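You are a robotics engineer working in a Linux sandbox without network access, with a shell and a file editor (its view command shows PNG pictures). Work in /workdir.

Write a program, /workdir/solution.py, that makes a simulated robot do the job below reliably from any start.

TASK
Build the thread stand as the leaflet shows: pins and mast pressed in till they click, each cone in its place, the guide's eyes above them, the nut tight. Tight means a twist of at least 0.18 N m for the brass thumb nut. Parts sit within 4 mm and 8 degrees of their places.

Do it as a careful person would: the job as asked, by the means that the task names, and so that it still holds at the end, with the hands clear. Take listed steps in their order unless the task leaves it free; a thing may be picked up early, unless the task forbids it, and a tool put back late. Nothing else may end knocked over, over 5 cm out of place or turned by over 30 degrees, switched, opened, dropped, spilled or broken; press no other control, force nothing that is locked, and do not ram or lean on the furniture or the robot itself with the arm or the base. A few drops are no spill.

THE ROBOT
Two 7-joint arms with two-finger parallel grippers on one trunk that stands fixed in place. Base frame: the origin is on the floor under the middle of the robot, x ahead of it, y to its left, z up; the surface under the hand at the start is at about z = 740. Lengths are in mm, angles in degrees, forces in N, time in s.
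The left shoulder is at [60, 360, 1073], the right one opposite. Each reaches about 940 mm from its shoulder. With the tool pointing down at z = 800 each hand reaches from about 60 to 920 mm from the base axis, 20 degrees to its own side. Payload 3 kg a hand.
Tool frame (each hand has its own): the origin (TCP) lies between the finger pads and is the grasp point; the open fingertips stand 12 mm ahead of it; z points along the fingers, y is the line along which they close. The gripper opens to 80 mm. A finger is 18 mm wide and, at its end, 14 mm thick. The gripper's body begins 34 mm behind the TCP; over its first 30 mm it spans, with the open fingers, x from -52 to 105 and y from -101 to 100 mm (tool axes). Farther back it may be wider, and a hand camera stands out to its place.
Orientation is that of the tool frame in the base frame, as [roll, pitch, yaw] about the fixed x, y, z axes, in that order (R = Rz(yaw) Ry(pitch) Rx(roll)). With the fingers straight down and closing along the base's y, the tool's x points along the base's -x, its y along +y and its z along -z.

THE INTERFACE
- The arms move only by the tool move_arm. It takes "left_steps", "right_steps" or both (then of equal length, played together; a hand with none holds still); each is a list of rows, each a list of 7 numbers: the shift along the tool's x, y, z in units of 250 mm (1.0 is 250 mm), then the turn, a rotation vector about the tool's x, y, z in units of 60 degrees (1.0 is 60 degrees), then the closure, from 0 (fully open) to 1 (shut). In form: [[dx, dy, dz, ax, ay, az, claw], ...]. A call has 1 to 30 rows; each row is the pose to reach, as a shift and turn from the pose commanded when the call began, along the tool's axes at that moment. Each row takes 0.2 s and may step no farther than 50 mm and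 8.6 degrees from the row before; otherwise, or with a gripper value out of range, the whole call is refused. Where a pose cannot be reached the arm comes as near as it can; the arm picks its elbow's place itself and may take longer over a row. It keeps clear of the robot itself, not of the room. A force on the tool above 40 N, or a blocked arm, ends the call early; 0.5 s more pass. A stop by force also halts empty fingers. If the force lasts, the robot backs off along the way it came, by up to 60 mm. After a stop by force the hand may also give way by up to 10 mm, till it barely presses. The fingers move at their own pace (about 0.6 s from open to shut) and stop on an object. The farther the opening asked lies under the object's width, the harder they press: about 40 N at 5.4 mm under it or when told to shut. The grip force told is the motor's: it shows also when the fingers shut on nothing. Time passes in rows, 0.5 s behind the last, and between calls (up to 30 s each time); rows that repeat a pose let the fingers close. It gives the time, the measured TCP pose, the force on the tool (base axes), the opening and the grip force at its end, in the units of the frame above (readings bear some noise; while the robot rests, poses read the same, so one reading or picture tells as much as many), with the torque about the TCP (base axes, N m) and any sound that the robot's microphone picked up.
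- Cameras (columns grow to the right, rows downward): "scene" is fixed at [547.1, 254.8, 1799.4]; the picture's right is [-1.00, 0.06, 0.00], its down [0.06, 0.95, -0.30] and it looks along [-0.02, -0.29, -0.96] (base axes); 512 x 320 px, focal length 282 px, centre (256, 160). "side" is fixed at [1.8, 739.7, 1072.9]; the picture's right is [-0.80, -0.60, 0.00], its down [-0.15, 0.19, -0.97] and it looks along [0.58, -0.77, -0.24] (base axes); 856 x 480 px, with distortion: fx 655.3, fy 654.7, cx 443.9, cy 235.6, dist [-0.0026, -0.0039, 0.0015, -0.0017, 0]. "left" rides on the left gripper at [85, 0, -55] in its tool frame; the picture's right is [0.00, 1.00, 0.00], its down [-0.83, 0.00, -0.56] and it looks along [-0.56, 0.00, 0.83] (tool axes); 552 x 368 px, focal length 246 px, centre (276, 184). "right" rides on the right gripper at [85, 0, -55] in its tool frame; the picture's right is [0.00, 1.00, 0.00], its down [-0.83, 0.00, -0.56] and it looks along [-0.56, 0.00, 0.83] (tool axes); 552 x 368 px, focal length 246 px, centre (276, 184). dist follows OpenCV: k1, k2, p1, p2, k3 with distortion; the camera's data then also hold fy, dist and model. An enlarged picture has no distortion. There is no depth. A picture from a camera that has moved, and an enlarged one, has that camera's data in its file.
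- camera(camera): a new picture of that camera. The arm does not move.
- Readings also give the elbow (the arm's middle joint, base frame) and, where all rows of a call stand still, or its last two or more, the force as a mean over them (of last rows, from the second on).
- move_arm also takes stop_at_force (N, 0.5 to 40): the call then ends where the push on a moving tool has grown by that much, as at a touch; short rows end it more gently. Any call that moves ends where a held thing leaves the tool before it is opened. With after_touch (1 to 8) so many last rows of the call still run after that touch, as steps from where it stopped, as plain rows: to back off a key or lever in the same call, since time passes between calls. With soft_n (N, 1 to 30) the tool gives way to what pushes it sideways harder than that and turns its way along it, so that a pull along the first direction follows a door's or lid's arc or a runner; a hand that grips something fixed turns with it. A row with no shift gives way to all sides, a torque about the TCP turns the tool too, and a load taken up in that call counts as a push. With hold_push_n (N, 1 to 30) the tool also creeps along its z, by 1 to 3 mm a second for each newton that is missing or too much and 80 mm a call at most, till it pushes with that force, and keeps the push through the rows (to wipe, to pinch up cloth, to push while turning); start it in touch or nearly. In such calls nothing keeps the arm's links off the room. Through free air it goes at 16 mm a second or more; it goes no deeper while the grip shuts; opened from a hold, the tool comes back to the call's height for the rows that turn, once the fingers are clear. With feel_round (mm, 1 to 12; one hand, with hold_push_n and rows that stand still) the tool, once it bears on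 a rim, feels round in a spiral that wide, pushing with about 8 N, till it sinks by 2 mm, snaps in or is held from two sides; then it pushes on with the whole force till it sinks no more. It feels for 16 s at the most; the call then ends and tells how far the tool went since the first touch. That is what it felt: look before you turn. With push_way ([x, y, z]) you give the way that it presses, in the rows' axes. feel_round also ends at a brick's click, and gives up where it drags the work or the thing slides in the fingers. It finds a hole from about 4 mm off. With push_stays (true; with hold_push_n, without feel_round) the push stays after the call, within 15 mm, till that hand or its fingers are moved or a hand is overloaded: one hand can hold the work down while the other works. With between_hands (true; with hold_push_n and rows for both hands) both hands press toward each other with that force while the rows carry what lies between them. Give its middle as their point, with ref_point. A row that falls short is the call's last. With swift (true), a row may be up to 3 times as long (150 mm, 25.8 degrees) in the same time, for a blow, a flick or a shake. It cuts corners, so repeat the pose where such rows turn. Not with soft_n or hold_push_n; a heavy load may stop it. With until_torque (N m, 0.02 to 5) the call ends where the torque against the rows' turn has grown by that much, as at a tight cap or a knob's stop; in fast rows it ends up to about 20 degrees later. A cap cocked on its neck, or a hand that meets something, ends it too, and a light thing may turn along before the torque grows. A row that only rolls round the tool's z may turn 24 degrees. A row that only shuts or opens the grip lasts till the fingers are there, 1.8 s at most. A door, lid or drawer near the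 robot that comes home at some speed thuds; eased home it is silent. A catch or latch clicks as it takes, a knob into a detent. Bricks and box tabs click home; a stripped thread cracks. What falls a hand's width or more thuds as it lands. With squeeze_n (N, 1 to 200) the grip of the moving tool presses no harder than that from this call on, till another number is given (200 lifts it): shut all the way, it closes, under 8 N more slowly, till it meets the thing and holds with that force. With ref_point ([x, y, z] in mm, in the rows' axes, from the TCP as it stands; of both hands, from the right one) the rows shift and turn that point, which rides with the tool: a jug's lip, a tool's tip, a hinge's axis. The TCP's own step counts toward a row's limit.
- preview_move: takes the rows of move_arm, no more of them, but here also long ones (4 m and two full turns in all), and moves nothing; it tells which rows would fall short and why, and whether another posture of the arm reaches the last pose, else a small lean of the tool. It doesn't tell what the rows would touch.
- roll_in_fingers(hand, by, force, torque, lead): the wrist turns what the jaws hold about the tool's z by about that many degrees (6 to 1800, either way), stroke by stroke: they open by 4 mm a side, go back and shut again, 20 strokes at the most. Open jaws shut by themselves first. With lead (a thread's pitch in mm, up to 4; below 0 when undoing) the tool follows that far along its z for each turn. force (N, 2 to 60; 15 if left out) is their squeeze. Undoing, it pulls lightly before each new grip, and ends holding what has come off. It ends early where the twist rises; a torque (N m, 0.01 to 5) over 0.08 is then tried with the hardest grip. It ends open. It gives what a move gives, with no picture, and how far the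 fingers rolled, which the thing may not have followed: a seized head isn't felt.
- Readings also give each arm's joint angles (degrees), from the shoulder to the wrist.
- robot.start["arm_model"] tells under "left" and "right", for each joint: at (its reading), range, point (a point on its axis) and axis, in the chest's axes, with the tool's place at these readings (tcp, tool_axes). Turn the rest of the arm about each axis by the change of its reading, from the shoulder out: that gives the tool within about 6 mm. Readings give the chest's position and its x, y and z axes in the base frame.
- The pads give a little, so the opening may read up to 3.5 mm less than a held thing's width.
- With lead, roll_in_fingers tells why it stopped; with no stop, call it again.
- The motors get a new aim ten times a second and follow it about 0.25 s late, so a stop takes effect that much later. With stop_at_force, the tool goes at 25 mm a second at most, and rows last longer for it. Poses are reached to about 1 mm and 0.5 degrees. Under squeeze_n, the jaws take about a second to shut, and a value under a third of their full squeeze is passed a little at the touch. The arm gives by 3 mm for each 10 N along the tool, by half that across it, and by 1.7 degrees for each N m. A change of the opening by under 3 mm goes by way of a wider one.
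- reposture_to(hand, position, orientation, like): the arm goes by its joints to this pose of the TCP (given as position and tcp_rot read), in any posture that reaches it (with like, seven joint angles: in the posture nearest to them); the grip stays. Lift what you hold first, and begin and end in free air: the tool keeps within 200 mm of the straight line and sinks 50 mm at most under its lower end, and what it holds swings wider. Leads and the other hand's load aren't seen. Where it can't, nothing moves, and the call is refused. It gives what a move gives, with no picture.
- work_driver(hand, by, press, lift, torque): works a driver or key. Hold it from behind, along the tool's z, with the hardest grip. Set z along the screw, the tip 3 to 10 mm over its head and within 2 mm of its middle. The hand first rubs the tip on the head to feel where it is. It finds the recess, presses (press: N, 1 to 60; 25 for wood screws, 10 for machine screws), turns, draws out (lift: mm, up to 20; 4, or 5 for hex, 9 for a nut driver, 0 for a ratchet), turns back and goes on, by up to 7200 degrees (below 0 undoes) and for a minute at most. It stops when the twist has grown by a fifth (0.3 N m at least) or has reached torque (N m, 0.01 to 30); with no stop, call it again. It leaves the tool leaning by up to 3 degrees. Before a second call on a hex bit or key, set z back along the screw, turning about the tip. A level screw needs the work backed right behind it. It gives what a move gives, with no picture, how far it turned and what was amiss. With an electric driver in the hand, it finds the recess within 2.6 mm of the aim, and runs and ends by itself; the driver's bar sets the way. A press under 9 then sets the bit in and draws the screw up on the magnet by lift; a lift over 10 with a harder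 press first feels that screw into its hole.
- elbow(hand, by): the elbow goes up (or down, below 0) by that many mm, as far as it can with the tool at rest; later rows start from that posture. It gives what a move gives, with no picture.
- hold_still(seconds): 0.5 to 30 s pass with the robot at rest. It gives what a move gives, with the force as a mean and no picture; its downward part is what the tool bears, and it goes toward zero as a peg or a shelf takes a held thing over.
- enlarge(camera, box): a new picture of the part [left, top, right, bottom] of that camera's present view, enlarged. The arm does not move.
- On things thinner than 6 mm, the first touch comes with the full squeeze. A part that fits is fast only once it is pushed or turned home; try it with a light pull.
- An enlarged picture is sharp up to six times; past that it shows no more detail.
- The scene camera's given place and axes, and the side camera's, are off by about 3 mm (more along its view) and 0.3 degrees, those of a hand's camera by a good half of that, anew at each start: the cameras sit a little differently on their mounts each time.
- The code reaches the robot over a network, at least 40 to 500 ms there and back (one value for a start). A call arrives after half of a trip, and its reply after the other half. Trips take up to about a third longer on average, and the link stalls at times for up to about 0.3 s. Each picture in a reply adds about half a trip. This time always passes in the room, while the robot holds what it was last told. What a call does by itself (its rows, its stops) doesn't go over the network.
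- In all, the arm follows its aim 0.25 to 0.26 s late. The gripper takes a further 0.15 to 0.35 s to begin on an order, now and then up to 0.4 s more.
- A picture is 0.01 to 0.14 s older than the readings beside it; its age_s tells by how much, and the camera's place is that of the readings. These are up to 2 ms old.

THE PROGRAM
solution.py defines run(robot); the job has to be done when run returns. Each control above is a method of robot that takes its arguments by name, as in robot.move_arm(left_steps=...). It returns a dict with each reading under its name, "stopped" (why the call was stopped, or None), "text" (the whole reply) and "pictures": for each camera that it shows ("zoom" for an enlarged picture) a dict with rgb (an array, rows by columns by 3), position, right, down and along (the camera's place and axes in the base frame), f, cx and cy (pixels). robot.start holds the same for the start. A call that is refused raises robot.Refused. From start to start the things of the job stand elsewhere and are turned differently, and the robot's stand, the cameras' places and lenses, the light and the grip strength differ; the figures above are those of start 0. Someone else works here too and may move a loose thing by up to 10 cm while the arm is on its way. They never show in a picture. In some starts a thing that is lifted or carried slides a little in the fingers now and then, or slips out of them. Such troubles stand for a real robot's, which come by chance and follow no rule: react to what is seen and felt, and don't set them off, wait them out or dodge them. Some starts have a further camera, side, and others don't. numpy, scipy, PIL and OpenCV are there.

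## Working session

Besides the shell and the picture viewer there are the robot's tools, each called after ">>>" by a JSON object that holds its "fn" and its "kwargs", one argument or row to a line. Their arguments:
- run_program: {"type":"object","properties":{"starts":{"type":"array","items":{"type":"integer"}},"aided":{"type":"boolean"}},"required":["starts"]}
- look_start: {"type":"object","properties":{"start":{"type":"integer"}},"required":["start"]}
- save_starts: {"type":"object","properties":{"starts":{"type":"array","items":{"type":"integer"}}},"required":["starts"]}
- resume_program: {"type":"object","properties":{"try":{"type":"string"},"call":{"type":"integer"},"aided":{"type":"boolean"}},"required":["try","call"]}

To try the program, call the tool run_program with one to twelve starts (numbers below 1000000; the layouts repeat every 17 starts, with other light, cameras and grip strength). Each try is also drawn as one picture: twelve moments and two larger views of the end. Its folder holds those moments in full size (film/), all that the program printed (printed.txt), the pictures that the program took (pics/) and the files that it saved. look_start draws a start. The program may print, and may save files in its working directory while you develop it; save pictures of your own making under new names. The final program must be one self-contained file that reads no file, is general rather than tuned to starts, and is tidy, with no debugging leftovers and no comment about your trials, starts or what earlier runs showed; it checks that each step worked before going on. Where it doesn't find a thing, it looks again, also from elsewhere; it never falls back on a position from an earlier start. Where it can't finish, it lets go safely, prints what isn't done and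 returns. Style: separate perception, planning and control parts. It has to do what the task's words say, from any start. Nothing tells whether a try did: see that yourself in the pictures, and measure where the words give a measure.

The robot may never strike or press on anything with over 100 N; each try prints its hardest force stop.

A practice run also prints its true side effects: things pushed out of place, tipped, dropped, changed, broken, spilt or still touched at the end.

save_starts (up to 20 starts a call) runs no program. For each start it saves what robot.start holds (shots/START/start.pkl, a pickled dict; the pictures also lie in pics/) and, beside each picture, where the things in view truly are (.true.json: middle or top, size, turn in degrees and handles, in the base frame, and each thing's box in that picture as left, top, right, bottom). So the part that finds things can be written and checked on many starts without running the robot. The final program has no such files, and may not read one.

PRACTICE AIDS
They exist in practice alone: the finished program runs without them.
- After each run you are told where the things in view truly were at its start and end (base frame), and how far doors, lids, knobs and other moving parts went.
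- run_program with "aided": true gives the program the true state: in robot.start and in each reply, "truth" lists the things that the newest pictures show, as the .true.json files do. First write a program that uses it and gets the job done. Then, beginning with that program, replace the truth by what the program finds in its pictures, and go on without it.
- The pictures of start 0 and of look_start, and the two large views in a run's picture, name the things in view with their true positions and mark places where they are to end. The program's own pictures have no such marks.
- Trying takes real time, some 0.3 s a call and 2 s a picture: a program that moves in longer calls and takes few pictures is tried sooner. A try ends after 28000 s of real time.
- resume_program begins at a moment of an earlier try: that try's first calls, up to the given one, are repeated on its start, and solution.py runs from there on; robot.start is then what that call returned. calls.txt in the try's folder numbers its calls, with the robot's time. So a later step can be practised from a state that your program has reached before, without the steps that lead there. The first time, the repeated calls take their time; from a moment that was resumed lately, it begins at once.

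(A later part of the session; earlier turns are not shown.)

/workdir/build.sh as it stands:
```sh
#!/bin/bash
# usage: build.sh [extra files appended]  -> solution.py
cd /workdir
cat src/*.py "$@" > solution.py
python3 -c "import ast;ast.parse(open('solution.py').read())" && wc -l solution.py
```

```bash
cd /workdir && cat src/85_handling.py src/90_job.py
```

```text
# ======================================================================================
# Control: taking a part and setting it in
# ======================================================================================


class Handling:
    """One part's way, by a plan, from where it lies to another place on the mat."""

    def __init__(self, crew, plan):
        self.crew, self.scene, self.thing, self.plan = crew, crew.scene, plan.thing, plan
        self.hand, self.helper = plan.hand, crew.other(plan.hand)
        self.opening = min(plan.grasp.width + SPARE, FULL_OPENING)
        self.touched = False
        self.taken_at = None

    def carry_out(self):
        self.thing.detours += 1
        self.pick()
        self.set_down(self.plan.goal)

    def pick(self):
        hand, thing, grasp = self.hand, self.thing, self.plan.grasp
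        thing.T = self.plan.part
        hand.asked_opening = self.opening
        self.crew.travel(hand, raised(thing.T @ grasp.T, HOVER))
        self.look_at_part()
        goal = thing.T @ grasp.T
        room = self.crew.room_for(hand, with_other=False)
        goal = raised(goal, max(0.8 - room.to_floor(fingers(round(self.opening)), [goal])[0], 0))
        hand.settle(raised(goal, HOVER - 10), 1.5)
        self.touched = True
        if hand.feel_to(raised(goal, 2), 8) > 3.5:
            raise Trouble(f"the fingers met something at the {thing.kind.name}")
        hand.settle(goal, 1.0)
        hand.shut()
        if not -5 < hand.opening - grasp.width < 3:
            hand.open_to(self.opening)
            raise Trouble(f"the fingers did not get hold of the {thing.kind.name}")
        self.take_hold()
        self.taken_at = hand.T
        if self.plan.way_out.any():
            hand.feel_to(shift(*self.plan.way_out) @ hand.T, 3, 8)
        if hand.feel_to(raised(hand.T, 15), 5, 12) > 6:
            raise Trouble(f"the {thing.kind.name} does not come free")
        hand.move(raised(hand.T, HOVER - 15), 15)

    def look_at_part(self):
        thing = self.thing
        view = self.crew.frame(self.hand, around(thing.middle, min(thing.shape.radius + 20, 120)))
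        found, = measure([resting_estimate(thing)], [view], self.scene)
        if found.rating >= LIKELY:
            thing.T = found.T
        elif found.seen > 0.2 and not thing.hard_to_see:
            raise Moved(thing)

    def take_hold(self):
        """Enters the part as the hand's load; the fingers have drawn it to their middle and squared it."""
        hand, grasp = self.hand, self.plan.grasp
        x, _, z = (inverse(hand.T) @ self.thing.T @ grasp.T)[:3, 3]
        hand.load = Load(self.thing, shift(x, 0, z) @ inverse(grasp.T), grasp.width)

    def set_down(self, goal):
        hand = self.hand
        self.crew.travel(hand, raised(goal @ inverse(hand.load.held), 35))
        self.measure_load(self.thing.middle, [])
        tool = goal @ inverse(hand.load.held)
        hand.settle(raised(tool, 20), 1.5)
        hand.feel_to(raised(tool, -3), 3, 3)
        self.let_go()
        self.thing.T = self.scene.floor.resting(self.thing.shape, self.thing.T)

    def put_back(self):
        """Returns the part to where it was taken from."""
        tool = shift(*self.plan.way_out) @ self.taken_at
        self.crew.travel(self.hand, raised(tool, 110 if self.thing.shape is PIN else HOVER))
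        self.hand.move(raised(tool, 40), 12, stop_at_force=8)
        self.hand.settle(raised(tool, 35))
        self.hand.feel_to(tool, 3, 4)
        self.let_go()

    def let_go(self):
        self.hand.open_to(self.opening - 3)
        self.hand.feel_to(self.retreat(), 10, 12)

    def retreat(self):
        """A pose at which the open fingers are clear of the part."""
        tool = self.hand.T
        if self.thing.shape is MAST and self.thing.T[2, 2] > 0.9:
            return tool @ shift(0, 0, -45)
        top = apply(self.thing.T, self.thing.shape.points)[:, 2].max()
        return raised(tool, max(top + 40 - tool[2, 3], 45))

    def measure_load(self, target, hosts):
        """Looks at the held part from two sides and updates its pose in the fingers. Gives the hosts' estimates, improved."""
        crew, hand, thing = self.crew, self.hand, self.thing
        half = 55 if thing.shape in (CONE, DISC, GUIDE) else 40
        eye = (hand.T @ CAMERA)[:3, 3]
        own = in_picture(hand.T, target) and sight(eye, target, [thing], self.scene.blockers() + hand.in_own_view) > 0.2
        views = [crew.frame(hand, np.vstack([apply(thing.T, thing.shape.points), around(target, 25)]))] if own else []
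        while len(views) < 2:
            view = crew.watch(self.helper, target, [thing] + [host.thing for host in hosts], [v.eye for v in views], half)
            if view is None:
                break
            views.append(view)
        if not views:
            raise Trouble(f"the {thing.kind.name} cannot be seen in the fingers")
        part, *hosts = measure([held_estimate(thing, hand.T, hand.load.held), *hosts], views, self.scene)
        hand.load.held, thing.T = inverse(hand.T) @ part.T, part.T
        return hosts


class Fitting(Handling):
    """A part's way to its seat in the stand."""

    def __init__(self, crew, plan):
        super().__init__(crew, plan)
        self.seat = plan.seat
        self.spin = inverse(self.scene.base.T @ self.seat.T) @ plan.goal

    def carry_out(self):
        self.pick()
        self.insert()
        self.verify()
        self.thing.built_in = True

    @property
    def end(self):
        """The part's pose at its seat; on a post it follows the post's lean."""
        end, host = self.scene.base.T @ self.seat.T @ self.spin, self.seat.host
        if host is self.scene.base:
            return end
        along = (end[2, 3] - host.T[2, 3]) / host.T[2, 2]
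        return pose(end[:3, :3], apply(host.T, [0, 0, along]))

    def above(self, height):
        """The tool's pose with the part that far above its seat."""
        lean = Z if self.seat.host is self.scene.base else self.seat.host.T[:3, 2]
        return shift(*(lean * min(height, self.seat.depth) + Z * max(height - self.seat.depth, 0))) @ self.end @ inverse(self.hand.load.held)

    @property
    def height(self):
        return self.thing.T[2, 3] - self.end[2, 3]

    @property
    def mouth(self):
        """Where the part first meets its host."""
        return apply(self.above(self.seat.depth) @ self.hand.load.held, np.zeros(3))

    def insert(self):
        """Sets the part in, in up to three goes, and lets go of it."""
        for _ in range(3):
            self.line_up()
            if self.seat_part():
                self.let_go()
                return
            self.hand.move(self.above(self.seat.depth + 16), 8, stop_at_force=12)
        raise Trouble(f"the {self.thing.kind.name} does not go in")

    def peek(self):
        """A tool pose close over the seat from which the hand's own camera sees the mouth past the part, if there is one."""
        hand, over = self.hand, self.above(self.seat.depth + 16)
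        room, mouth = self.crew.room_for(hand, with_other=False), self.mouth
        ways = [apply(turn(Z, angle), [aside, 0, up]) for aside, up in ((0, 0), (0, 15), (0, 30), (25, 10), (45, 10), (35, 35))
                for angle in range(0, 360, 45 if aside else 360)]
        for T in (shift(*way) @ over for way in ways):
            part = T @ hand.load.held
            blockers = self.scene.blockers(but=[self.thing]) + [(part, self.thing.shape), (T, fingers(round(hand.opening)))]
            eye = (T @ CAMERA)[:3, 3]
            if in_picture(T, mouth) and sight(eye, mouth, [self.seat.host], blockers, 8) > 0.75:
                if min(room.to_things(self.thing.shape, [part])[0], room.to_hand([T], hand.opening)[0]) > 11:
                    return T
        return over

    def line_up(self):
        """Brings the part just over its seat's mouth, by sight."""
        hand, depth, host = self.hand, self.seat.depth, self.seat.host
        self.crew.travel(hand, self.peek())
        estimate = resting_estimate(host, 3) if host is self.scene.base else post_estimate(host)
        for _ in range(3):
            estimate, = self.measure_load(self.mouth, [estimate])
            self.enter_host(estimate)
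            distance, angle = gap(hand.T, self.above(depth + 9))
            if distance < 3 and angle < 2:
                break
            hand.move(at_height(self.above(depth + 9), max(hand.T[2, 3], self.above(depth + 9)[2, 3])), 12)
            hand.settle(self.above(depth + 9), 1.5)
        hand.move(self.above(depth + 2.5), 4, rest=1)
        hand.settle(self.above(depth + 2.5))

    def enter_host(self, estimate):
        if estimate.rating < 0.8 * LIKELY:
            raise Moved(self.scene.base)
        if estimate.thing is self.scene.base:
            self.scene.move_base(estimate.T)
        else:
            estimate.thing.T = estimate.T

    def seat_part(self):
        slide = self.plan.slide
        return self.go_in(slide if slide else -1.5, 6) and self.height < max(slide, self.seat.slide) + 3

    def go_in(self, height, force):
        """Lowers the part to that height above its seat, feeling for the mouth if it bears on the rim."""
        hand, depth = self.hand, self.seat.depth
        hand.feel_to(self.above(max(depth - 9, height)), 2, 5)
        if self.height > depth - 4:
            hand.play([hand.T] * 3, hold_push_n=8, feel_round=4, push_way=(hand.T[:3, :3].T @ -Z).tolist())
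        if self.height > depth - 4:
            return False
        hand.feel_to(self.above(height), 2.5 if depth < 30 else 6, force)
        return True

    def retreat(self):
        tool = super().retreat()
        if self.seat.host.shape is PIN:
            tool = at_height(tool, max(tool[2, 3], apply(self.seat.host.T, [0, 0, 100])[2] + 35))
        return tool

    def verify(self):
        """Looks whether the part sits in its seat, and takes it further down if it is caught above."""
        thing = self.thing
        for _ in range(3):
            found = self.look_at_seat()
            if found.rating < LIKELY and found.seen > 0.15:
                raise Moved(thing)
            if found.rating < LIKELY or found.T[2, 3] - self.end[2, 3] < 3:
                return
            thing.T = raised(self.end, found.T[2, 3] - self.end[2, 3])
            self.take_further()
        raise Trouble(f"the {thing.kind.name} stays above its seat")

    def look_at_seat(self):
        """An estimate of the part that was let go: from where the hands are, or else from better places."""
        crew, thing = self.crew, self.thing
        thing.T, tall = self.end, thing.shape is MAST
        target = apply(thing.T, [0, 0, 255 if tall else thing.shape.middle[2]])
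        half = 45 if tall else max(min(thing.shape.radius, 60), self.seat.depth * 0.7) + 15
        estimate = seated_estimate(thing, self.seat.depth)
        views = [crew.frame(hand, around(target, half), 1.2) for hand in crew.hands if in_picture(hand.T, target)]
        found = measure([estimate], views, self.scene)[0] if views else estimate
        if found.rating < SURE or found.T[2, 3] - thing.T[2, 3] > 2:
            views = []
            for hand in (self.helper, self.hand):
                views += filter(None, [crew.watch(hand, target, [thing], [view.eye for view in views], half)])
            found = measure([estimate], views, self.scene)[0] if views else found
        return found

    def take_further(self):
        """Grips the part anew where it is caught, and seats it."""
        hand, tool = self.hand, self.thing.T @ self.plan.grasp.T
        tool = raised(tool, max(self.plan.slide - self.height, 0))
        self.crew.travel(hand, raised(tool, HOVER) if self.thing.shape is not MAST else tool @ shift(0, 0, -45))
        hand.feel_to(tool, 5)
        hand.shut()
        self.take_hold()
        self.seat_part()
        self.let_go()


class Pressing(Fitting):
    """The way of a part that is pressed in till it clicks."""

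    def seat_part(self):
        hand, body = self.hand, self.crew.body
        body.sounds = ""
        if not self.go_in(-1.5, 12):
            return False
        for force in (16, 22, 30):
            if "snap" in body.sounds:
                return True
            hand.move(raised(hand.T, -2 - force / 5), 1.5, rest=1, stop_at_force=force)
        return "snap" in body.sounds or self.holds_fast()

    def holds_fast(self):
        hand = self.hand
        hand.move(raised(hand.T, 2), 1)
        return hand.feel_to(raised(hand.T, 7), 1.5, 5) > 2.5


class Screwing(Fitting):
    """The nut's way onto the stud and down it."""

    TIGHT, FIRM = 0.2, 0.3      # N m

    def seat_part(self):
        hand = self.hand
        hand.feel_to(self.above(self.seat.depth - 8), 1.5, 4)
        hand.load = None
        for _ in range(7):
            if self.roll(1800, self.TIGHT):
                break
            floor = self.end[2, 3] + FINGERTIP + 2.5
            if hand.T[2, 3] < floor:
                hand.move(at_height(hand.T, floor), 2)
        else:
            raise Trouble("the nut does not get tight")
        self.roll(120, self.FIRM)
        self.thing.T = self.end
        return True

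    def roll(self, by, torque):
        """Turns the nut on. Gives whether the twist rose to that torque."""
        reply = self.crew.body.call("roll_in_fingers", hand=self.hand.name, by=by, force=15, torque=torque, lead=1)
        return "torque" in str(reply["stopped"])


# ======================================================================================
# The job, in the leaflet's order
# ======================================================================================


@dataclass(eq=False)
class Step:
    title: str
    kind: str
    seat: tuple         # x, y, z in the base's frame
    depth: float
    slide: float
    host: str           # the title of the step whose part this one goes onto
    way: type = Fitting
    thing: Thing = None


def leaflet_steps():
    """The leaflet's steps in groups; within a group the order is free."""
    sides = list(zip(("left", "middle", "right"), BOSSES, ("red", "yellow", "blue")))
    return [
        [Step(f"{side} pin", "pin", (*boss, 18), 12, 0, "", Pressing) for side, boss, _ in sides],
        [Step(f"{side} disc", "disc", (*boss, 30), 88, 24, f"{side} pin") for side, boss, _ in sides],
        [Step(f"{side} insert", "insert", (*boss, 38), 80, 24, f"{side} pin") for side, boss, _ in sides],
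        [Step(f"{colour} cone", f"{colour} cone", (*boss, 38), 80, 18, f"{side} pin") for side, boss, colour in sides],
        [Step("mast", "mast", (*SOCKET, 18), 26, 0, "", Pressing)],
        [Step("guide", "guide", (*SOCKET, 278), 22, 0, "mast")],
        [Step("nut", "nut", (*SOCKET, 288), 12, 0, "mast", Screwing)]]


class Job:
    def __init__(self, robot):
        self.crew = Crew(robot)
        self.finder = Finder(self.crew)
        self.groups = leaflet_steps()
        self.handling = None

    @property
    def scene(self):
        return self.crew.scene

    def undone(self, steps=None):
        return [step for step in (steps or sum(self.groups, [])) if step.thing is None]

    def seat(self, step):
        hosts = [s.thing for group in self.groups for s in group if s.title == step.host]
        return Seat(shift(*step.seat), step.depth, step.slide, hosts[0] if hosts else self.scene.base, step.way is Screwing)

    def build(self):
        for group in self.groups:
            troubles, failed = 0, []
            while self.undone(group):
                steps = self.undone(group)
                try:
                    self.advance(steps[troubles % len(steps)], failed)
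                except Trouble as trouble:
                    troubles += 1
                    if troubles > 4 + 2 * len(group):
                        raise
                    print(f"{trouble}; trying again")
                    if self.handling and not isinstance(trouble, (Moved, Slipped)):
                        failed.append(self.handling.plan)
                    self.recover(trouble)

    def advance(self, step, failed):
        """Does the step, or sets a part down where it makes the step easier."""
        crew, scene = self.crew, self.scene
        self.handling = None
        if not scene.loose(step.kind) or not scene.all("base"):
            self.finder.search_everywhere()
            raise Trouble(f"the {step.kind} had to be looked for")
        things = sorted(scene.loose(step.kind), key=lambda t: (t.T[2, 2] < 0.999, norm(t.middle - scene.base.middle)))
        plan = plan_step(crew.hands, scene, things, self.seat(step), failed)
        if plan is None:
            self.finder.review(things[0])
            raise Trouble(f"there is no way to take the {step.kind}")
        self.handling = (step.way if plan.seat else Handling)(crew, plan)
        self.handling.carry_out()
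        if plan.seat:
            step.thing = plan.thing
            print(f"{step.title}: done")

    def recover(self, trouble):
        """Frees the hand and finds what is no longer where it was."""
        handling = self.handling
        doubtful = [trouble.thing] if isinstance(trouble, Moved) else []
        if handling and handling.touched:
            doubtful += [handling.thing] if handling.thing not in doubtful else []
            self.free(handling)
        for thing in doubtful:
            with contextlib.suppress(Trouble):
                self.finder.review(thing)

    @staticmethod
    def free(handling):
        """Takes the hand up and away; what it holds goes back to where it was taken from."""
        hand = handling.hand
        for _ in range(3):
            try:
                hand.feel_to(raised(hand.T, 40), 8, 15)
                if hand.load:
                    handling.put_back()
                return hand.open_to(handling.opening)
            except Trouble as trouble:
                print(trouble)

    def finish(self):
        """Lets go of what is held and takes the hands away."""
        if self.handling and self.handling.hand.load:
            self.free(self.handling)
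        for hand in self.crew.hands:
            with contextlib.suppress(Trouble):
                self.crew.park(hand)


def run(robot):
    job = Job(robot)
    try:
        job.finder.begin()
        job.build()
    except Trouble as trouble:
        print(f"Giving up: {trouble}")
    if job.scene:
        job.finish()
    if job.undone():
        print("Not done:", ", ".join(step.title for step in job.undone()))
    else:
        print("The thread stand is built.")
```

```bash
cd /workdir && cat src/70_hand.py src/75_crew.py src/80_finder.py
```

```text
# ======================================================================================
# Control: the hands
# ======================================================================================


class Trouble(Exception):
    """A step did not work. The job looks again and tries anew."""


class NoWay(Trouble):
    """There is no free way to a pose; the arm has not moved."""


class Slipped(Trouble):
    """A part has left the fingers."""


class Moved(Trouble):
    """A thing is not where it was."""

    def __init__(self, thing):
        super().__init__(f"the {thing.kind.name} is not where it was")
        self.thing = thing


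class Body:
    """The robot and its latest readings."""

    def __init__(self, robot):
        self.robot, self.readings = robot, dict(robot.start)
        self.sounds = ""

    def call(self, control, **arguments):
        try:
            reply = getattr(self.robot, control)(**arguments)
        except self.robot.Refused as refusal:
            raise Trouble(f"{control} was refused: {refusal}") from refusal
        self.readings.update(reply)
        self.sounds += str(reply.get("heard") or "")
        return reply


class Hand:
    def __init__(self, body, name):
        self.body, self.name = body, name
        self.side = 1 if name == "left" else -1
        start = body.robot.start
        self.arm = Arm(start["arm_model"][name], pose(np.array(start["chest axes"]).T, start["chest position"]))
        self.calibration = Calibration()
        self.asked_opening = FULL_OPENING
        self.load = None

    def reading(self, key):
        return np.array(self.body.readings[f"{self.name}_{key}"], float)

    @property
    def T(self):
        rotation = Rotation.from_euler("xyz", self.reading("tcp_rot"), degrees=True).as_matrix()
        return self.calibration.frame @ pose(rotation, self.reading("position"))

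    @property
    def joints(self):
        return self.reading("joint angles")

    @property
    def opening(self):
        return float(self.reading("opening"))

    @property
    def cloud(self):
        return arm_cloud(self.arm, self.joints, self.T, self.opening)

    @property
    def in_own_view(self):
        return [(self.T, fingers(round(self.opening)))]

    @property
    def blockers(self):
        return [(self.T, PALM)] + self.in_own_view

    def rows(self, poses):
        back, claw = inverse(self.T), 1 - self.asked_opening / FULL_OPENING
        return [np.r_[(back @ T)[:3, 3] / 250, turn_vector(back @ T) / 60, claw].tolist() for T in poses]

    def play(self, poses, **options):
        """Moves through the poses, with a row or more for each. Gives the reason for a stop, if there was one."""
        poses, stop = list(poses), None
        while poses and not stop:
            poses = [T for A, B in zip([self.T] + poses, poses) for T in line(A, B, 47)]
            count = len(poses) if len(poses) <= 30 else 24
            stop = self.body.call("move_arm", **{f"{self.name}_steps": self.rows(poses[:count])}, **options)["stopped"]
            poses = poses[count:]
            self.check_load()
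        return stop

    def cruise(self, route):
        """Goes along a route. Where rows would let the elbow or the wrist stray from it, the arm goes by its joints."""
        poses, postures, stop = route.poses, route.postures, None
        while poses and not stop:
            free = self.arm.follow(self.joints, poses, steered=False)
            drift = self.arm.elbows(free) - self.arm.elbows(postures)
            astray = (np.linalg.norm(drift, axis=1) > np.where(drift[:, 1] < 0, 28, 50)) | (np.abs(free - postures).max(1) > 25)
            count = int(np.r_[astray, True].argmax())
            if count > 1 or count == len(poses):
                stop = self.play(poses[:count] + poses[count - 1:count])
            if count < len(poses) and not stop:
                stop = self.take_posture(poses[count], postures[count])
            poses, postures = poses[count + 1:], postures[count + 1:]
        return stop

    def take_posture(self, T, posture):
        T = inverse(self.calibration.frame) @ T
        angles = Rotation.from_matrix(T[:3, :3]).as_euler("xyz", degrees=True)
        reply = self.body.call("reposture_to", hand=self.name, position=T[:3, 3].tolist(), orientation=angles.tolist(), like=posture.tolist())
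        self.check_load()
        return reply["stopped"]

    def check_load(self):
        if self.load:
            self.load.thing.T = self.T @ self.load.held
            if self.opening < 0.7 * self.load.width - 2:
                name, self.load = self.load.thing.kind.name, None
                raise Slipped(f"the {name} slipped out of the fingers")

    def move(self, goal, pace=35.0, rest=0, **options):
        return self.play(line(self.T, goal, pace) + [goal] * rest, **options)

    def feel_to(self, goal, pace=5.0, force=6.0):
        """Moves slowly and stops at a touch. Gives how far from the goal it ended."""
        for _ in range(2):
            before = self.reading("force")
            if not self.move(goal, pace, stop_at_force=force) or norm(self.reading("force") - before) > 2:
                break
        return gap(self.T, goal)[0]

    def settle(self, goal, within=0.7):
        """Corrects what the arm has missed of a pose."""
        for _ in range(3):
            distance, angle = gap(self.T, goal)
            if distance < within and angle < 0.7:
                return
            self.move(between(self.T, goal, 1.0 if distance > 2 else 0.7), 8, rest=1)

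    def open_to(self, opening):
        self.load, self.asked_opening = None, min(opening, FULL_OPENING)
        self.play([self.T])

    def shut(self):
        self.asked_opening = 0.0
        self.play([self.T])

    def picture(self, box):
        return self.body.call("enlarge", camera=self.name, box=[float(b) for b in box])["pictures"]["zoom"]

    def box_for(self, points):
        """The part of this hand's picture that shows the points."""
        size = np.array([552.0, 368.0])
        q = apply(inverse(self.T @ CAMERA), points)
        u = np.clip(size / 2 + 246 * q[:, :2] / np.maximum(q[:, 2:], 20), 0, size)
        reach = np.clip(0.56 * (np.ptp(u, axis=0) / size).max(), 1 / 12, 0.499) * size
        middle = np.clip((u.min(0) + u.max(0)) / 2, reach, size - reach)
        return [*(middle - reach), *(middle + reach)]


# ======================================================================================
# Control: both hands, going about the table and looking at it
# ======================================================================================

WIDE_BOX = (92, 0, 460, 245.33)     # the part of a hand camera's picture that the fingers leave free

# Where the camera looks, from the mat's middle with y toward the hand's own side; its heading, slant and distance.
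OVERVIEW = [((-37, 50), 0, 2, 381), ((281, 50), 0, 26, 424), ((281, 245), 0, 26, 424), ((281, 440), 0, 26, 424),
            ((-37, 440), 0, 2, 381), ((-37, 245), 0, 2, 381), ((204, 366), 80, 45, 440), ((-35, 125), -90, 14, 310),
            ((15, 106), -165, 9, 335)]
SECOND_OVERVIEW = [((x, y), 0, slant, 400) for x, slant, ys in ((-80, 2, (340, 140, -60)), (260, 22, (-60, 140, 340))) for y in ys]


class Crew:
    def __init__(self, robot):
        self.body = Body(robot)
        self.hands = [Hand(self.body, "left"), Hand(self.body, "right")]
        self.scene = None

    def set_scene(self, mat):
        self.scene = Scene(mat)
        for hand in self.hands:
            hand.arm.elbow_limit = mat[1, 3] - ZONE[1] + 200

    def other(self, hand):
        return self.hands[hand is self.hands[0]]

    def room_for(self, hand, with_other=True):
        more = [self.other(hand).cloud] if with_other else []
        return Room.of(self.scene, but=[hand.load.thing] if hand.load else [], more=more)

    def route(self, hand, goal):
        opening = hand.opening if hand.load else max(hand.opening, hand.asked_opening)
        return route(hand.arm, hand.joints, hand.T, goal, self.room_for(hand), opening, hand.load)

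    def parking(self, hand):
        return parking(hand.side, self.scene.floor)

    def in_way(self, hand, goal):
        """Whether the other arm is near where this one is to go."""
        postures = hand.arm.solve([goal])[0]
        room = Room(self.scene.floor, [self.other(hand).cloud])
        return min(room.to_hand([goal, raised(goal, -60)], FULL_OPENING).min(), room.to_arm(hand.arm, postures)[0]) < 30

    def travel(self, hand, goal, may_ask=True):
        """Goes to the goal through free air; the other hand makes way if it has to."""
        other = self.other(hand)
        may_ask = may_ask and not other.load and gap(other.T, self.parking(other))[0] > 30
        way = Route() if may_ask and self.in_way(hand, goal) else self.route(hand, goal)
        if may_ask and (way.clearance < 20 or max(T[2, 3] for T in way.poses) > max(hand.T[2, 3], goal[2, 3], 1000) + 80):
            if self.route(other, self.parking(other)).clearance < 12:
                self.park(hand)
            self.park(other)
            way = self.route(hand, goal)
        if way.clearance < 5:
            raise NoWay(f"the {hand.name} hand finds no free way")
        stop = hand.cruise(way)
        if not stop and not self.arrived(hand, goal):
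            stop = hand.move(goal, rest=1, stop_at_force=15)
        if stop or not self.arrived(hand, goal):
            raise Trouble(f"the {hand.name} hand did not get through ({stop})")

    @staticmethod
    def arrived(hand, goal):
        distance, angle = gap(hand.T, goal)
        return distance < 6 and angle < 3

    def park(self, hand):
        goal = self.parking(hand)
        if not self.arrived(hand, goal):
            self.travel(hand, goal, may_ask=False)
        easy = hand.arm.solve([goal])[0][0]
        if np.abs(hand.joints - easy).max() > 45 and not hand.load:
            hand.take_posture(goal, easy)

    def frame(self, hand, points, doubt=0.25):
        """A view of these points from where the hand is."""
        return View(hand.picture(hand.box_for(points)), hand.calibration, hand.in_own_view + self.other(hand).blockers, doubt)

    def tour(self, hand, looks):
        """Wide pictures, one for each look that the hand can reach: a target, an azimuth, a slant and a distance."""
        pictures = []
        for look in looks:
            goal = station(hand.arm, self.room_for(hand, with_other=False), *look)
            if goal is not None:
                with contextlib.suppress(NoWay):
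                    self.travel(hand, goal)
                    pictures.append(hand.picture(WIDE_BOX))
        return pictures

    def overview(self, hand, looks=OVERVIEW):
        """Pictures of the hand's side of the table."""
        self.park(self.other(hand))
        middle, side = self.scene.floor.mat[:3, 3], hand.side
        return self.tour(hand, [(middle + [x, side * y, 0], side * azimuth, *rest) for (x, y), azimuth, *rest in looks])

    def watch(self, hand, target, subjects, eyes, half, **options):
        """A view of the target that the free hand takes from a good place."""
        other = self.other(hand)
        blockers = self.scene.blockers() + other.blockers
        room = Room.of(self.scene, more=[other.cloud + height * Z for height in (-60, 0, 60)])
        for goal in viewpoints(hand.arm, hand.T, target, subjects, blockers, room, eyes, **options)[:4]:
            if not self.arrived(hand, goal):
                way = self.route(hand, goal)
                if way.clearance < 15 or hand.cruise(way) or gap(hand.T, goal)[0] > 40:
                    continue
            return self.frame(hand, around(target, half), doubt=1.2)
        return None

    def look_over(self, place):
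        """Wide views of the floor round a place, from three sides."""
        views = []
        for hand in sorted(self.hands, key=lambda hand: -hand.side * place[1]):
            if len(views) < 2:
                views += [View(picture, hand.calibration) for picture in self.tour(hand, [(place, azimuth, 18, 370) for azimuth in (-70, 0, 70)])]
        return views


# ======================================================================================
# Control: finding the things, at the start and whenever one is not where it was
# ======================================================================================

STOCK = {"leaflet": 1, "base": 1, "block": 1, "red cone": 1, "yellow cone": 1, "blue cone": 1, "mast": 1,
         "guide": 1, "disc": 3, "insert": 3, "nut": 1, "pin": 3}


class Finder:
    def __init__(self, crew):
        self.crew = crew

    @property
    def scene(self):
        return self.crew.scene

    def begin(self):
        """Finds the mat, calibrates the hand cameras on it and finds all things."""
        crew, pictures = self.crew, self.crew.body.robot.start["pictures"]
        mat = find_mat([View(pictures[name]) for name in ("scene", "left", "right") if name in pictures])
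        if mat is None:
            raise Trouble("the mat is not to be seen")
        crew.set_scene(mat)
        for hand in crew.hands:
            hand.move(at_height(hand.T, max(hand.T[2, 3], 1080)))
        pictures = {hand: crew.overview(hand) for hand in crew.hands}
        views = [View(picture) for hand in crew.hands for picture in pictures[hand]]
        mat = fit_edges(MAT, mat, views, 25, prior([30, 30, 0.1], [0.01, 0.01, 4]), finest=2.5).T
        for hand in crew.hands:
            hand.calibration = calibrate(pictures[hand], mat)
        views = [View(picture, hand.calibration) for hand in crew.hands for picture in pictures[hand]]
        crew.set_scene(fit_edges(MAT, mat, views, 4, prior([5, 5, 0.01], [0.01, 0.01, 1]), finest=1.5).T)
        self.take_stock(views)
        self.scene.find_clutter(views)
        for thing in [thing for thing in self.scene.things if thing.rating < SURE and thing.kind.rests]:
            self.review(thing, everywhere=False)
        if self.missing():
            self.search_everywhere()

    def missing(self):
        return [name for name, count in STOCK.items() if len(self.scene.all(name)) < count]

    def take_stock(self, views, near=None, radius=0.0):
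        """Adds to the scene what it lacks and the views show."""
        scene = self.scene
        for name in STOCK:
            kind, count = KINDS[name], STOCK[name] - len(scene.all(name))
            if count <= 0:
                continue
            places = scene.floor.places(4.0 * kind.grain, near, radius)
            if name == "leaflet":
                T = find_leaflet(scene.floor, views)
                scene.things += [] if T is None else [Thing(kind, T)]
            elif name == "mast":
                for thing in scene.find(kind, views, places, lift=CRADLE_HEIGHT) or scene.find(kind, views, places):
                    thing.T = refit_mast(thing.T, [v for v in views if v.shows(apply(thing.T, MAST.core)).any()]).T
            else:
                for thing in scene.find(kind, views, places, count):
                    if name == "block":
                        scene.things += [Thing(KINDS["pin"], thing.T @ shift(*hole)) for hole in BLOCK_HOLES]
                    elif name == "base":
                        thing.built_in = True
                        scene.move_base(thing.T)

    def search_everywhere(self):
        """Each hand looks over the table anew, from places between its first ones and beyond the middle."""
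        crew = self.crew
        self.take_stock([View(picture, hand.calibration) for hand in crew.hands for picture in crew.overview(hand, SECOND_OVERVIEW)])

    def review(self, thing, everywhere=True):
        """Looks round a thing's last place and finds anew whatever is not where it was."""
        crew, scene = self.crew, self.scene
        place = np.r_[thing.middle[:2], scene.floor.mat[2, 3]]
        views = crew.look_over(place)
        if not scene.confirms(scene.base, views) or thing is scene.base:
            scene.find_base(views)
        for other in [other for other in scene.things if other.kind.rests and not other.built_in]:
            if not scene.confirms(other, views, needs_proof=other is thing):
                scene.things.remove(other)
        thing.hard_to_see = thing in scene.things
        self.take_stock(views, place, 260)
        if everywhere and self.missing():
            self.search_everywhere()
```

```bash
cd /workdir && cat dev/debug.py && ./build.sh dev/debug.py
```

```text
# ---- development hooks ----
import pickle, time, traceback, os, sys
cv2.setNumThreads(1)
_log = open('log.txt', 'w'); _S = dict(calls=0, n=0, job=None, cpu=time.process_time())
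def L(*a):
    _log.write(' '.join(str(np.round(x, 2) if isinstance(x, (np.ndarray, float)) else x) for x in a) + '\n'); _log.flush()
_print = print
def print(*a):
    L('PRINT', *a)
    if not str(a[0]).endswith(': done'): _print(*a)
_call = Body.call
def _traced(self, control, **k):
    r = _call(self, control, **k); _S['calls'] += 1
    if control != 'enlarge':
        h = 'left' if 'left_steps' in k or k.get('hand') == 'left' else 'right'
        opts = {a: b for a, b in k.items() if 'steps' not in a and a not in ('push_way', 'like', 'position', 'orientation', 'hand')}
        extra = [l for l in r['text'].split('\n') if not l.startswith(('left_', 'right_', 'chest', 'time', 'truth', 'left joints', 'right joints', 'stopped', 'stops so far'))]
        L(f"  c{_S['calls']} t{r['time']:.0f}", h[0], control[:4], len(k.get(h + '_steps', [])), opts or '', r[h + '_position'], 'F', r[h + '_force'], 'op', r[h + '_opening'], 'ey', round(r[h + '_elbow'][1]), r['stopped'] or '', ' | '.join(extra)[:200])
    return r
Body.call = _traced
def _draw(im, view, shape, T):
    e = EdgeSearch(shape, T, view, 6, T[:3, 3])
    if e.count:
        for u, w in zip(view.project(e.points), e.support(max(1.2, .5 * view.scale(T[:3, 3])))):
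            cv2.circle(im, (int((u[0] - .5) * 16), int((u[1] - .5) * 16)), 14, (0, 255, 255) if w > 0.35 else (255, 0, 0), -1, cv2.LINE_AA, 4)
def _truth(kind, T):
    key = {'base': 'stand base', 'red cone': 'red', 'yellow cone': 'yellow', 'blue cone': 'blue'}.get(kind.name, kind.name)
    c = apply(T, kind.shape.middle); t = [o for o in _S['job'].crew.body.readings.get('truth') or [] if key in o['name']]
    if not t: return ''
    o = min(t, key=lambda o: norm(c - o['centre'])); return f"ERR {np.round(c - o['centre'], 1)} tilt {o['tilt']}"
_measure = measure
def measure(estimates, views, scene):
    out = _measure(estimates, views, scene); _S['n'] += 1; who = sys._getframe(1).f_code.co_name[-4:]
    tag = f"f{_S['n']:03d}"; os.makedirs('fits', exist_ok=True); rows = []
    for e0, e in zip(estimates, out):
        kind = e.thing.kind; d = difference(e.T, e0.T, kind.shape); sd = np.sqrt(np.diag(np.linalg.inv(e.belief)))[:3]
        L(tag, who, kind.name, f'r {e.rating:.2f} seen {e.seen:.2f} at', e.T[:3, 3], 'd', d[:3], np.degrees(d[3:]).round(1), 'sd', sd.round(1), f'tilt {angle_between(e.T[:3, 2], Z):.1f}', _truth(kind, e.T))
    ims = []
    for v in views:
        im = (255 * (v.rgb / 255.) ** .7).astype(np.uint8)
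        for e in out: _draw(im, v.behind(scene.blockers(but=[e.thing])), e.thing.shape, e.T)
        ims.append(im[::-1, ::-1])
    cv2.imwrite(f'fits/{tag}_{who}_{out[0].thing.kind.name.replace(" ", "")}.jpg', np.hstack(ims)[..., ::-1])
    pickle.dump(dict(things=[(t.kind.name, t.T) for t in scene.things], est=[(scene.things.index(e.thing), e.T, e.belief, e.others) for e in estimates], out=[e.T for e in out],
                     mat=scene.floor.mat, views=[_pack(v) for v in views]), open(f'fits/{tag}.pkl', 'wb'))
    return out
def _shape_name(s):
    return next((k.name for k in KINDS.values() if k.shape is s), 'palm' if s is PALM else 2 * abs(s.solids[0].high[1]) if hasattr(s.solids[0], 'high') else None)
def _pack(v):
    return dict(png=cv2.imencode('.png', v.rgb)[1], camera=v.camera, told=v.told, f=v.f, centre=v.centre, level=v.level, doubt=v.doubt, blockers=[(T, _shape_name(s)) for T, s in v.blockers])
_plan = plan_transfer
def plan_transfer(hands, scene, thing, goals, *a, **k):
    t0 = time.process_time(); p = _plan(hands, scene, thing, goals, *a, **k)
    L('PLAN', thing.kind.name, thing.middle, 'direct' if a else 'detour', None if p is None else f"{p.hand.name} cost {p.cost:.2f} pitch {p.grasp.pitch} h {p.grasp.T[2,3]:.0f} slide {p.slide} out {p.way_out.round()} pick y {heading((p.part@p.grasp.T)[:3,1]):.0f} place y {heading((p.goal@p.grasp.T)[:3,1]):.0f}", f'{time.process_time()-t0:.0f}s')
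    return p
_stock = Finder.take_stock
def _stock2(self, views, *a, **k):
    old = list(self.scene.things); _stock(self, views, *a, **k); _S['n'] += 1
    pickle.dump(dict(views=[_pack(v) for v in views], mat=self.scene.floor.mat, args=a, known=[(t.kind.name, t.T) for t in old]), open(f"stock{_S['n']:03d}.pkl", 'wb'))
    for t in self.scene.things:
        if t not in old: L('FOUND', t.kind.name, f'{t.rating:.2f}', t.middle, f'tilt {angle_between(t.T[:3, 2], Z):.0f} head {heading(t.T[:3, 0]):.1f}', _truth(t.kind, t.T))
Finder.take_stock = _stock2
_adv = Job.advance
def _advance(self, step, failed):
    sc = self.scene
    L('STEP', step.title, 'call', _S['calls'], 'cpu', round(time.process_time() - _S['cpu']))
    pickle.dump(dict(calls=_S['calls'], mat=sc.floor.mat, clutter=sc.clutter, things=[(t.kind.name, t.T, t.rating, t.built_in) for t in sc.things],
                     done={s.title: sc.things.index(s.thing) for g in self.groups for s in g if s.thing},
                     hands=[(vars(h.calibration), h.asked_opening) for h in self.crew.hands], time=self.crew.body.readings['time'], arms=[vars(h.arm) for h in self.crew.hands]), open(f"state{_S['calls']:04d}.pkl", 'wb'))
    return _adv(self, step, failed)
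Job.advance = _advance
_init = Job.__init__
def _init2(self, robot):
    _init(self, robot); _S['job'] = self
    if robot.start['time'] > 1:
        s = pickle.load(open(RESUME, 'rb'))
        for h, a in zip(self.crew.hands, s.get('arms', [])): h.arm.__dict__.update(a)
Job.__init__ = _init2
_begin = Finder.begin
def _begin2(self):
    job = _S['job']
    if job.crew.body.readings['time'] < 1: return _begin(self)
    s = pickle.load(open(RESUME, 'rb')); _S['calls'] = s['calls']; job.crew.set_scene(s['mat']); sc = job.scene; sc.clutter = s['clutter']
    sc.things = [Thing(KINDS[n], T, r, b) for n, T, r, b in s['things']]
    for g in job.groups:
        for st in g:
            if st.title in s['done']: st.thing = sc.things[s['done'][st.title]]
    sc.move_base(sc.base.T)
    for h, (c, o) in zip(job.crew.hands, s['hands']): h.calibration, h.asked_opening = Calibration(**c), o
Finder.begin = _begin2
_run = run
def run(robot):
    try: _run(robot)
    except Exception: L(traceback.format_exc()); _print(traceback.format_exc()[-600:])
    L('END cpu', round(time.process_time() - _S['cpu']))
2509 solution.py
```

>>> {"fn": "run_program", "kwargs": {
  "starts": [35,36,39,44],
  "aided": true
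}}

```text
start 35: the program ran to its end; ended at 1121 s after 443 calls; force stops 0; side effects: none; picture: runs/022_start35/film.png
truly, at the start (base frame, mm): thread stand base middle [606.0, 78.0, 771.0], turned 95.0 degrees; grey cone disc middle [658.0, 436.0, 749.0], turned -3.0 degrees; white cone insert middle [559.0, -113.0, 768.0], turned -80.0 degrees; red thread cone middle [617.0, -399.0, 763.0], turned -159.0 degrees; grey cone disc middle [533.0, 268.0, 753.0], turned 29.0 degrees; white cone insert middle [455.0, -340.0, 753.0], turned -165.0 degrees; yellow thread cone middle [578.0, -189.0, 800.0], turned 138.0 degrees; grey cone disc middle [421.0, 477.0, 744.0], turned 144.0 degrees; white cone insert middle [757.0, -205.0, 759.0], turned 32.0 degrees; blue thread cone middle [374.0, -309.0, 800.0], turned -120.0 degrees; thread guide middle [384.0, -36.0, 754.0], turned -118.0 degrees; steel spool pin middle [648.0, 360.0, 804.0], turned -90.0 degrees; steel spool pin middle [648.0, 320.0, 804.0], turned -90.0 degrees; steel spool pin middle [648.0, 280.0, 804.0], turned -90.0 degrees; square mast middle [378.0, 244.0, 769.0], turned 127.0 degrees; brass thumb nut middle [539.0, -317.0, 752.0], turned 152.0 degrees
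truly, at the end (base frame, mm): thread stand base middle [606.0, 78.0, 771.0], turned 95.0 degrees; grey cone disc middle [621.0, 160.0, 783.0], turned 96.0 degrees; white cone insert middle [636.0, 0.0, 806.0], turned 180.0 degrees; red thread cone middle [635.0, 1.0, 838.0], turned -69.0 degrees; grey cone disc middle [636.0, 0.0, 783.0], turned 109.0 degrees; white cone insert middle [620.0, 160.0, 806.0], turned -156.0 degrees; yellow thread cone middle [628.0, 79.0, 838.0], turned 173.0 degrees; grey cone disc middle [628.0, 80.0, 783.0], turned -130.0 degrees; white cone insert middle [628.0, 80.0, 806.0], turned 67.0 degrees; blue thread cone middle [619.0, 161.0, 838.0], turned 36.0 degrees; thread guide middle [594.0, 77.0, 1032.0], turned 95.0 degrees; steel spool pin middle [620.0, 160.0, 817.0], turned -144.0 degrees; steel spool pin middle [628.0, 80.0, 817.0], turned 155.0 degrees; steel spool pin middle [636.0, 0.0, 817.0], turned 171.0 degrees; square mast middle [564.0, 74.0, 908.0], turned 96.0 degrees; brass thumb nut middle [564.0, 74.0, 1044.0], turned -151.0 degrees
The thread stand is built.

start 36: the program ran to its end; ended at 1261 s after 522 calls; force stops 0; side effects: none; picture: runs/022_start36/film.png
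truly, at the start (base frame, mm): thread stand base middle [593.0, -21.0, 771.0], turned 92.0 degrees; grey cone disc middle [497.0, 392.0, 744.0], turned -83.0 degrees; white cone insert middle [466.0, -33.0, 768.0], turned -154.0 degrees; red thread cone middle [366.0, -217.0, 800.0], turned -166.0 degrees; grey cone disc middle [509.0, 292.0, 753.0], turned 89.0 degrees; white cone insert middle [282.0, -226.0, 768.0], turned -80.0 degrees; yellow thread cone middle [728.0, -206.0, 763.0], turned 96.0 degrees; grey cone disc middle [412.0, 347.0, 753.0], turned 61.0 degrees; white cone insert middle [316.0, -390.0, 753.0], turned 161.0 degrees; blue thread cone middle [474.0, -442.0, 763.0], turned 169.0 degrees; thread guide middle [363.0, -65.0, 754.0], turned -90.0 degrees; steel spool pin middle [598.0, 310.0, 804.0], turned -90.0 degrees; steel spool pin middle [598.0, 270.0, 804.0], turned -90.0 degrees; steel spool pin middle [598.0, 230.0, 804.0], turned -90.0 degrees; square mast middle [328.0, 194.0, 769.0], turned 134.0 degrees; brass thumb nut middle [449.0, 70.0, 756.0], turned -49.0 degrees
truly, at the end (base frame, mm): thread stand base middle [593.0, -21.0, 771.0], turned 92.0 degrees; grey cone disc middle [612.0, 60.0, 783.0], turned -66.0 degrees; white cone insert middle [618.0, -100.0, 806.0], turned -152.0 degrees; red thread cone middle [617.0, -99.0, 838.0], turned 136.0 degrees; grey cone disc middle [618.0, -100.0, 783.0], turned 62.0 degrees; white cone insert middle [616.0, -20.0, 806.0], turned 12.0 degrees; yellow thread cone middle [616.0, -19.0, 838.0], turned -16.0 degrees; grey cone disc middle [616.0, -20.0, 783.0], turned -87.0 degrees; white cone insert middle [613.0, 59.0, 806.0], turned -13.0 degrees; blue thread cone middle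 [613.0, 59.0, 838.0], turned -74.0 degrees; thread guide middle [581.0, -21.0, 1032.0], turned 91.0 degrees; steel spool pin middle [613.0, 60.0, 817.0], turned -147.0 degrees; steel spool pin middle [616.0, -20.0, 817.0], turned 166.0 degrees; steel spool pin middle [618.0, -100.0, 817.0], turned -180.0 degrees; square mast middle [551.0, -22.0, 908.0], turned 92.0 degrees; brass thumb nut middle [551.0, -22.0, 1044.0], turned -144.0 degrees
the guide is not where it was; trying again
The thread stand is built.

start 39: the program ran to its end; ended at 1704 s after 682 calls; force stops 0; side effects: none; picture: runs/022_start39/film.png
truly, at the start (base frame, mm): thread stand base middle [573.0, 0.0, 771.0], turned -90.0 degrees; grey cone disc middle [837.0, 245.0, 744.0], turned -132.0 degrees; white cone insert middle [623.0, -354.0, 768.0], turned 173.0 degrees; red thread cone middle [686.0, -116.0, 800.0], turned 72.0 degrees; grey cone disc middle [657.0, 392.0, 744.0], turned 9.0 degrees; white cone insert middle [472.0, 92.0, 768.0], turned -56.0 degrees; yellow thread cone middle [474.0, -243.0, 800.0], turned 78.0 degrees; grey cone disc middle [714.0, 157.0, 750.0], turned -74.0 degrees; white cone insert middle [565.0, -180.0, 768.0], turned 4.0 degrees; blue thread cone middle [793.0, -312.0, 763.0], turned 103.0 degrees; thread guide middle [380.0, -108.0, 754.0], turned 35.0 degrees; steel spool pin middle [648.0, 310.0, 804.0], turned -90.0 degrees; steel spool pin middle [648.0, 270.0, 804.0], turned -90.0 degrees; steel spool pin middle [648.0, 230.0, 804.0], turned -90.0 degrees; square mast middle [378.0, 194.0, 769.0], turned 119.0 degrees; brass thumb nut middle [508.0, -433.0, 747.0], turned 83.0 degrees
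truly, at the end (base frame, mm): thread stand base middle [574.0, 0.0, 771.0], turned -90.0 degrees; grey cone disc middle [551.0, 80.0, 783.0], turned 123.0 degrees; white cone insert middle [552.0, 0.0, 806.0], turned -140.0 degrees; red thread cone middle [550.0, 80.0, 838.0], turned 103.0 degrees; grey cone disc middle [552.0, 0.0, 783.0], turned -149.0 degrees; white cone insert middle [551.0, 80.0, 806.0], turned -10.0 degrees; yellow thread cone middle [552.0, -1.0, 838.0], turned 4.0 degrees; grey cone disc middle [552.0, -81.0, 783.0], turned -58.0 degrees; white cone insert middle [552.0, -81.0, 806.0], turned -25.0 degrees; blue thread cone middle [552.0, -82.0, 838.0], turned 90.0 degrees; thread guide middle [585.0, 0.0, 1032.0], turned -90.0 degrees; steel spool pin middle [552.0, -81.0, 817.0], turned -149.0 degrees; steel spool pin middle [552.0, -1.0, 817.0], turned 150.0 degrees; steel spool pin middle [550.0, 80.0, 817.0], turned -150.0 degrees; square mast middle [616.0, 0.0, 908.0], turned 90.0 degrees; brass thumb nut middle [616.0, 0.0, 1044.0], turned 83.0 degrees
the base is not where it was; trying again
the base is not where it was; trying again
the base is not where it was; trying again
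the disc slipped out of the fingers
the base is not where it was; trying again
the insert is not where it was; trying again
the blue cone is not where it was; trying again
The thread stand is built.

start 44: the program ran to its end; ended at 1304 s after 603 calls; force stops 0; side effects: none; picture: runs/022_start44/film.png
truly, at the start (base frame, mm): thread stand base middle [673.0, 100.0, 771.0], turned -90.0 degrees; grey cone disc middle [822.0, 387.0, 749.0], turned -51.0 degrees; white cone insert middle [544.0, -122.0, 768.0], turned -105.0 degrees; red thread cone middle [640.0, -108.0, 800.0], turned -100.0 degrees; grey cone disc middle [793.0, 44.0, 753.0], turned -136.0 degrees; white cone insert middle [817.0, -101.0, 763.0], turned 148.0 degrees; yellow thread cone middle [506.0, -285.0, 791.0], turned -71.0 degrees; grey cone disc middle [485.0, 462.0, 752.0], turned -158.0 degrees; white cone insert middle [834.0, -193.0, 759.0], turned -84.0 degrees; blue thread cone middle [733.0, -76.0, 800.0], turned 91.0 degrees; thread guide middle [514.0, 46.0, 754.0], turned 87.0 degrees; steel spool pin middle [748.0, 410.0, 804.0], turned -90.0 degrees; steel spool pin middle [748.0, 370.0, 804.0], turned -90.0 degrees; steel spool pin middle [748.0, 330.0, 804.0], turned -90.0 degrees; square mast middle [478.0, 294.0, 769.0], turned 120.0 degrees; brass thumb nut middle [422.0, -51.0, 752.0], turned -87.0 degrees
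truly, at the end (base frame, mm): thread stand base middle [673.0, 100.0, 771.0], turned -90.0 degrees; grey cone disc middle [651.0, 100.0, 783.0], turned 44.0 degrees; white cone insert middle [650.0, 181.0, 806.0], turned -121.0 degrees; red thread cone middle [651.0, 182.0, 838.0], turned -114.0 degrees; grey cone disc middle [651.0, 181.0, 783.0], turned 73.0 degrees; white cone insert middle [652.0, 21.0, 806.0], turned 166.0 degrees; yellow thread cone middle [653.0, 100.0, 838.0], turned 109.0 degrees; grey cone disc middle [652.0, 20.0, 783.0], turned 129.0 degrees; white cone insert middle [652.0, 100.0, 806.0], turned -52.0 degrees; blue thread cone middle [652.0, 21.0, 838.0], turned 135.0 degrees; thread guide middle [685.0, 100.0, 1032.0], turned -90.0 degrees; steel spool pin middle [652.0, 20.0, 817.0], turned -150.0 degrees; steel spool pin middle [652.0, 100.0, 817.0], turned 150.0 degrees; steel spool pin middle [650.0, 181.0, 818.0], turned 180.0 degrees; square mast middle [715.0, 100.0, 908.0], turned -89.0 degrees; brass thumb nut middle [715.0, 100.0, 1044.0], turned 75.0 degrees
the disc slipped out of the fingers; trying again
the base is not where it was; trying again
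the red cone slipped out of the fingers; trying again
The thread stand is built.
```

```bash
cd /workdir && mkdir -p backup && cp -r src backup/src_022; for s in 35 36 39 44; do echo "== $s"; grep -a -n -E "PRINT|END" runs/022_start$s/log.txt | grep -a -v ": done" | cut -c1-200; done; ls runs/022_start39 | head -30
```

```text
== 35
475:PRINT The thread stand is built.
476:END cpu 241
== 36
472:PRINT the guide is not where it was; trying again
558:PRINT The thread stand is built.
559:END cpu 292
== 39
215:PRINT the base is not where it was; trying again
251:PRINT the base is not where it was; trying again
287:PRINT the base is not where it was; trying again
290:PRINT the disc slipped out of the fingers
338:PRINT the base is not where it was; trying again
458:PRINT the insert is not where it was; trying again
578:PRINT the blue cone is not where it was; trying again
720:PRINT The thread stand is built.
721:END cpu 460
== 44
214:PRINT the disc slipped out of the fingers; trying again
263:PRINT the base is not where it was; trying again
447:PRINT the red cone slipped out of the fingers; trying again
640:PRINT The thread stand is built.
641:END cpu 303
calls.txt
film
film.png
fits
log.txt
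pics
printed.txt
solution.py
state0040.pkl
state0070.pkl
state0108.pkl
state0136.pkl
state0164.pkl
state0184.pkl
state0221.pkl
state0259.pkl
state0290.pkl
state0308.pkl
state0346.pkl
state0377.pkl
state0408.pkl
state0437.pkl
state0445.pkl
state0469.pkl
state0496.pkl
state0522.pkl
state0547.pkl
state0555.pkl
state0587.pkl
state0620.pkl
```

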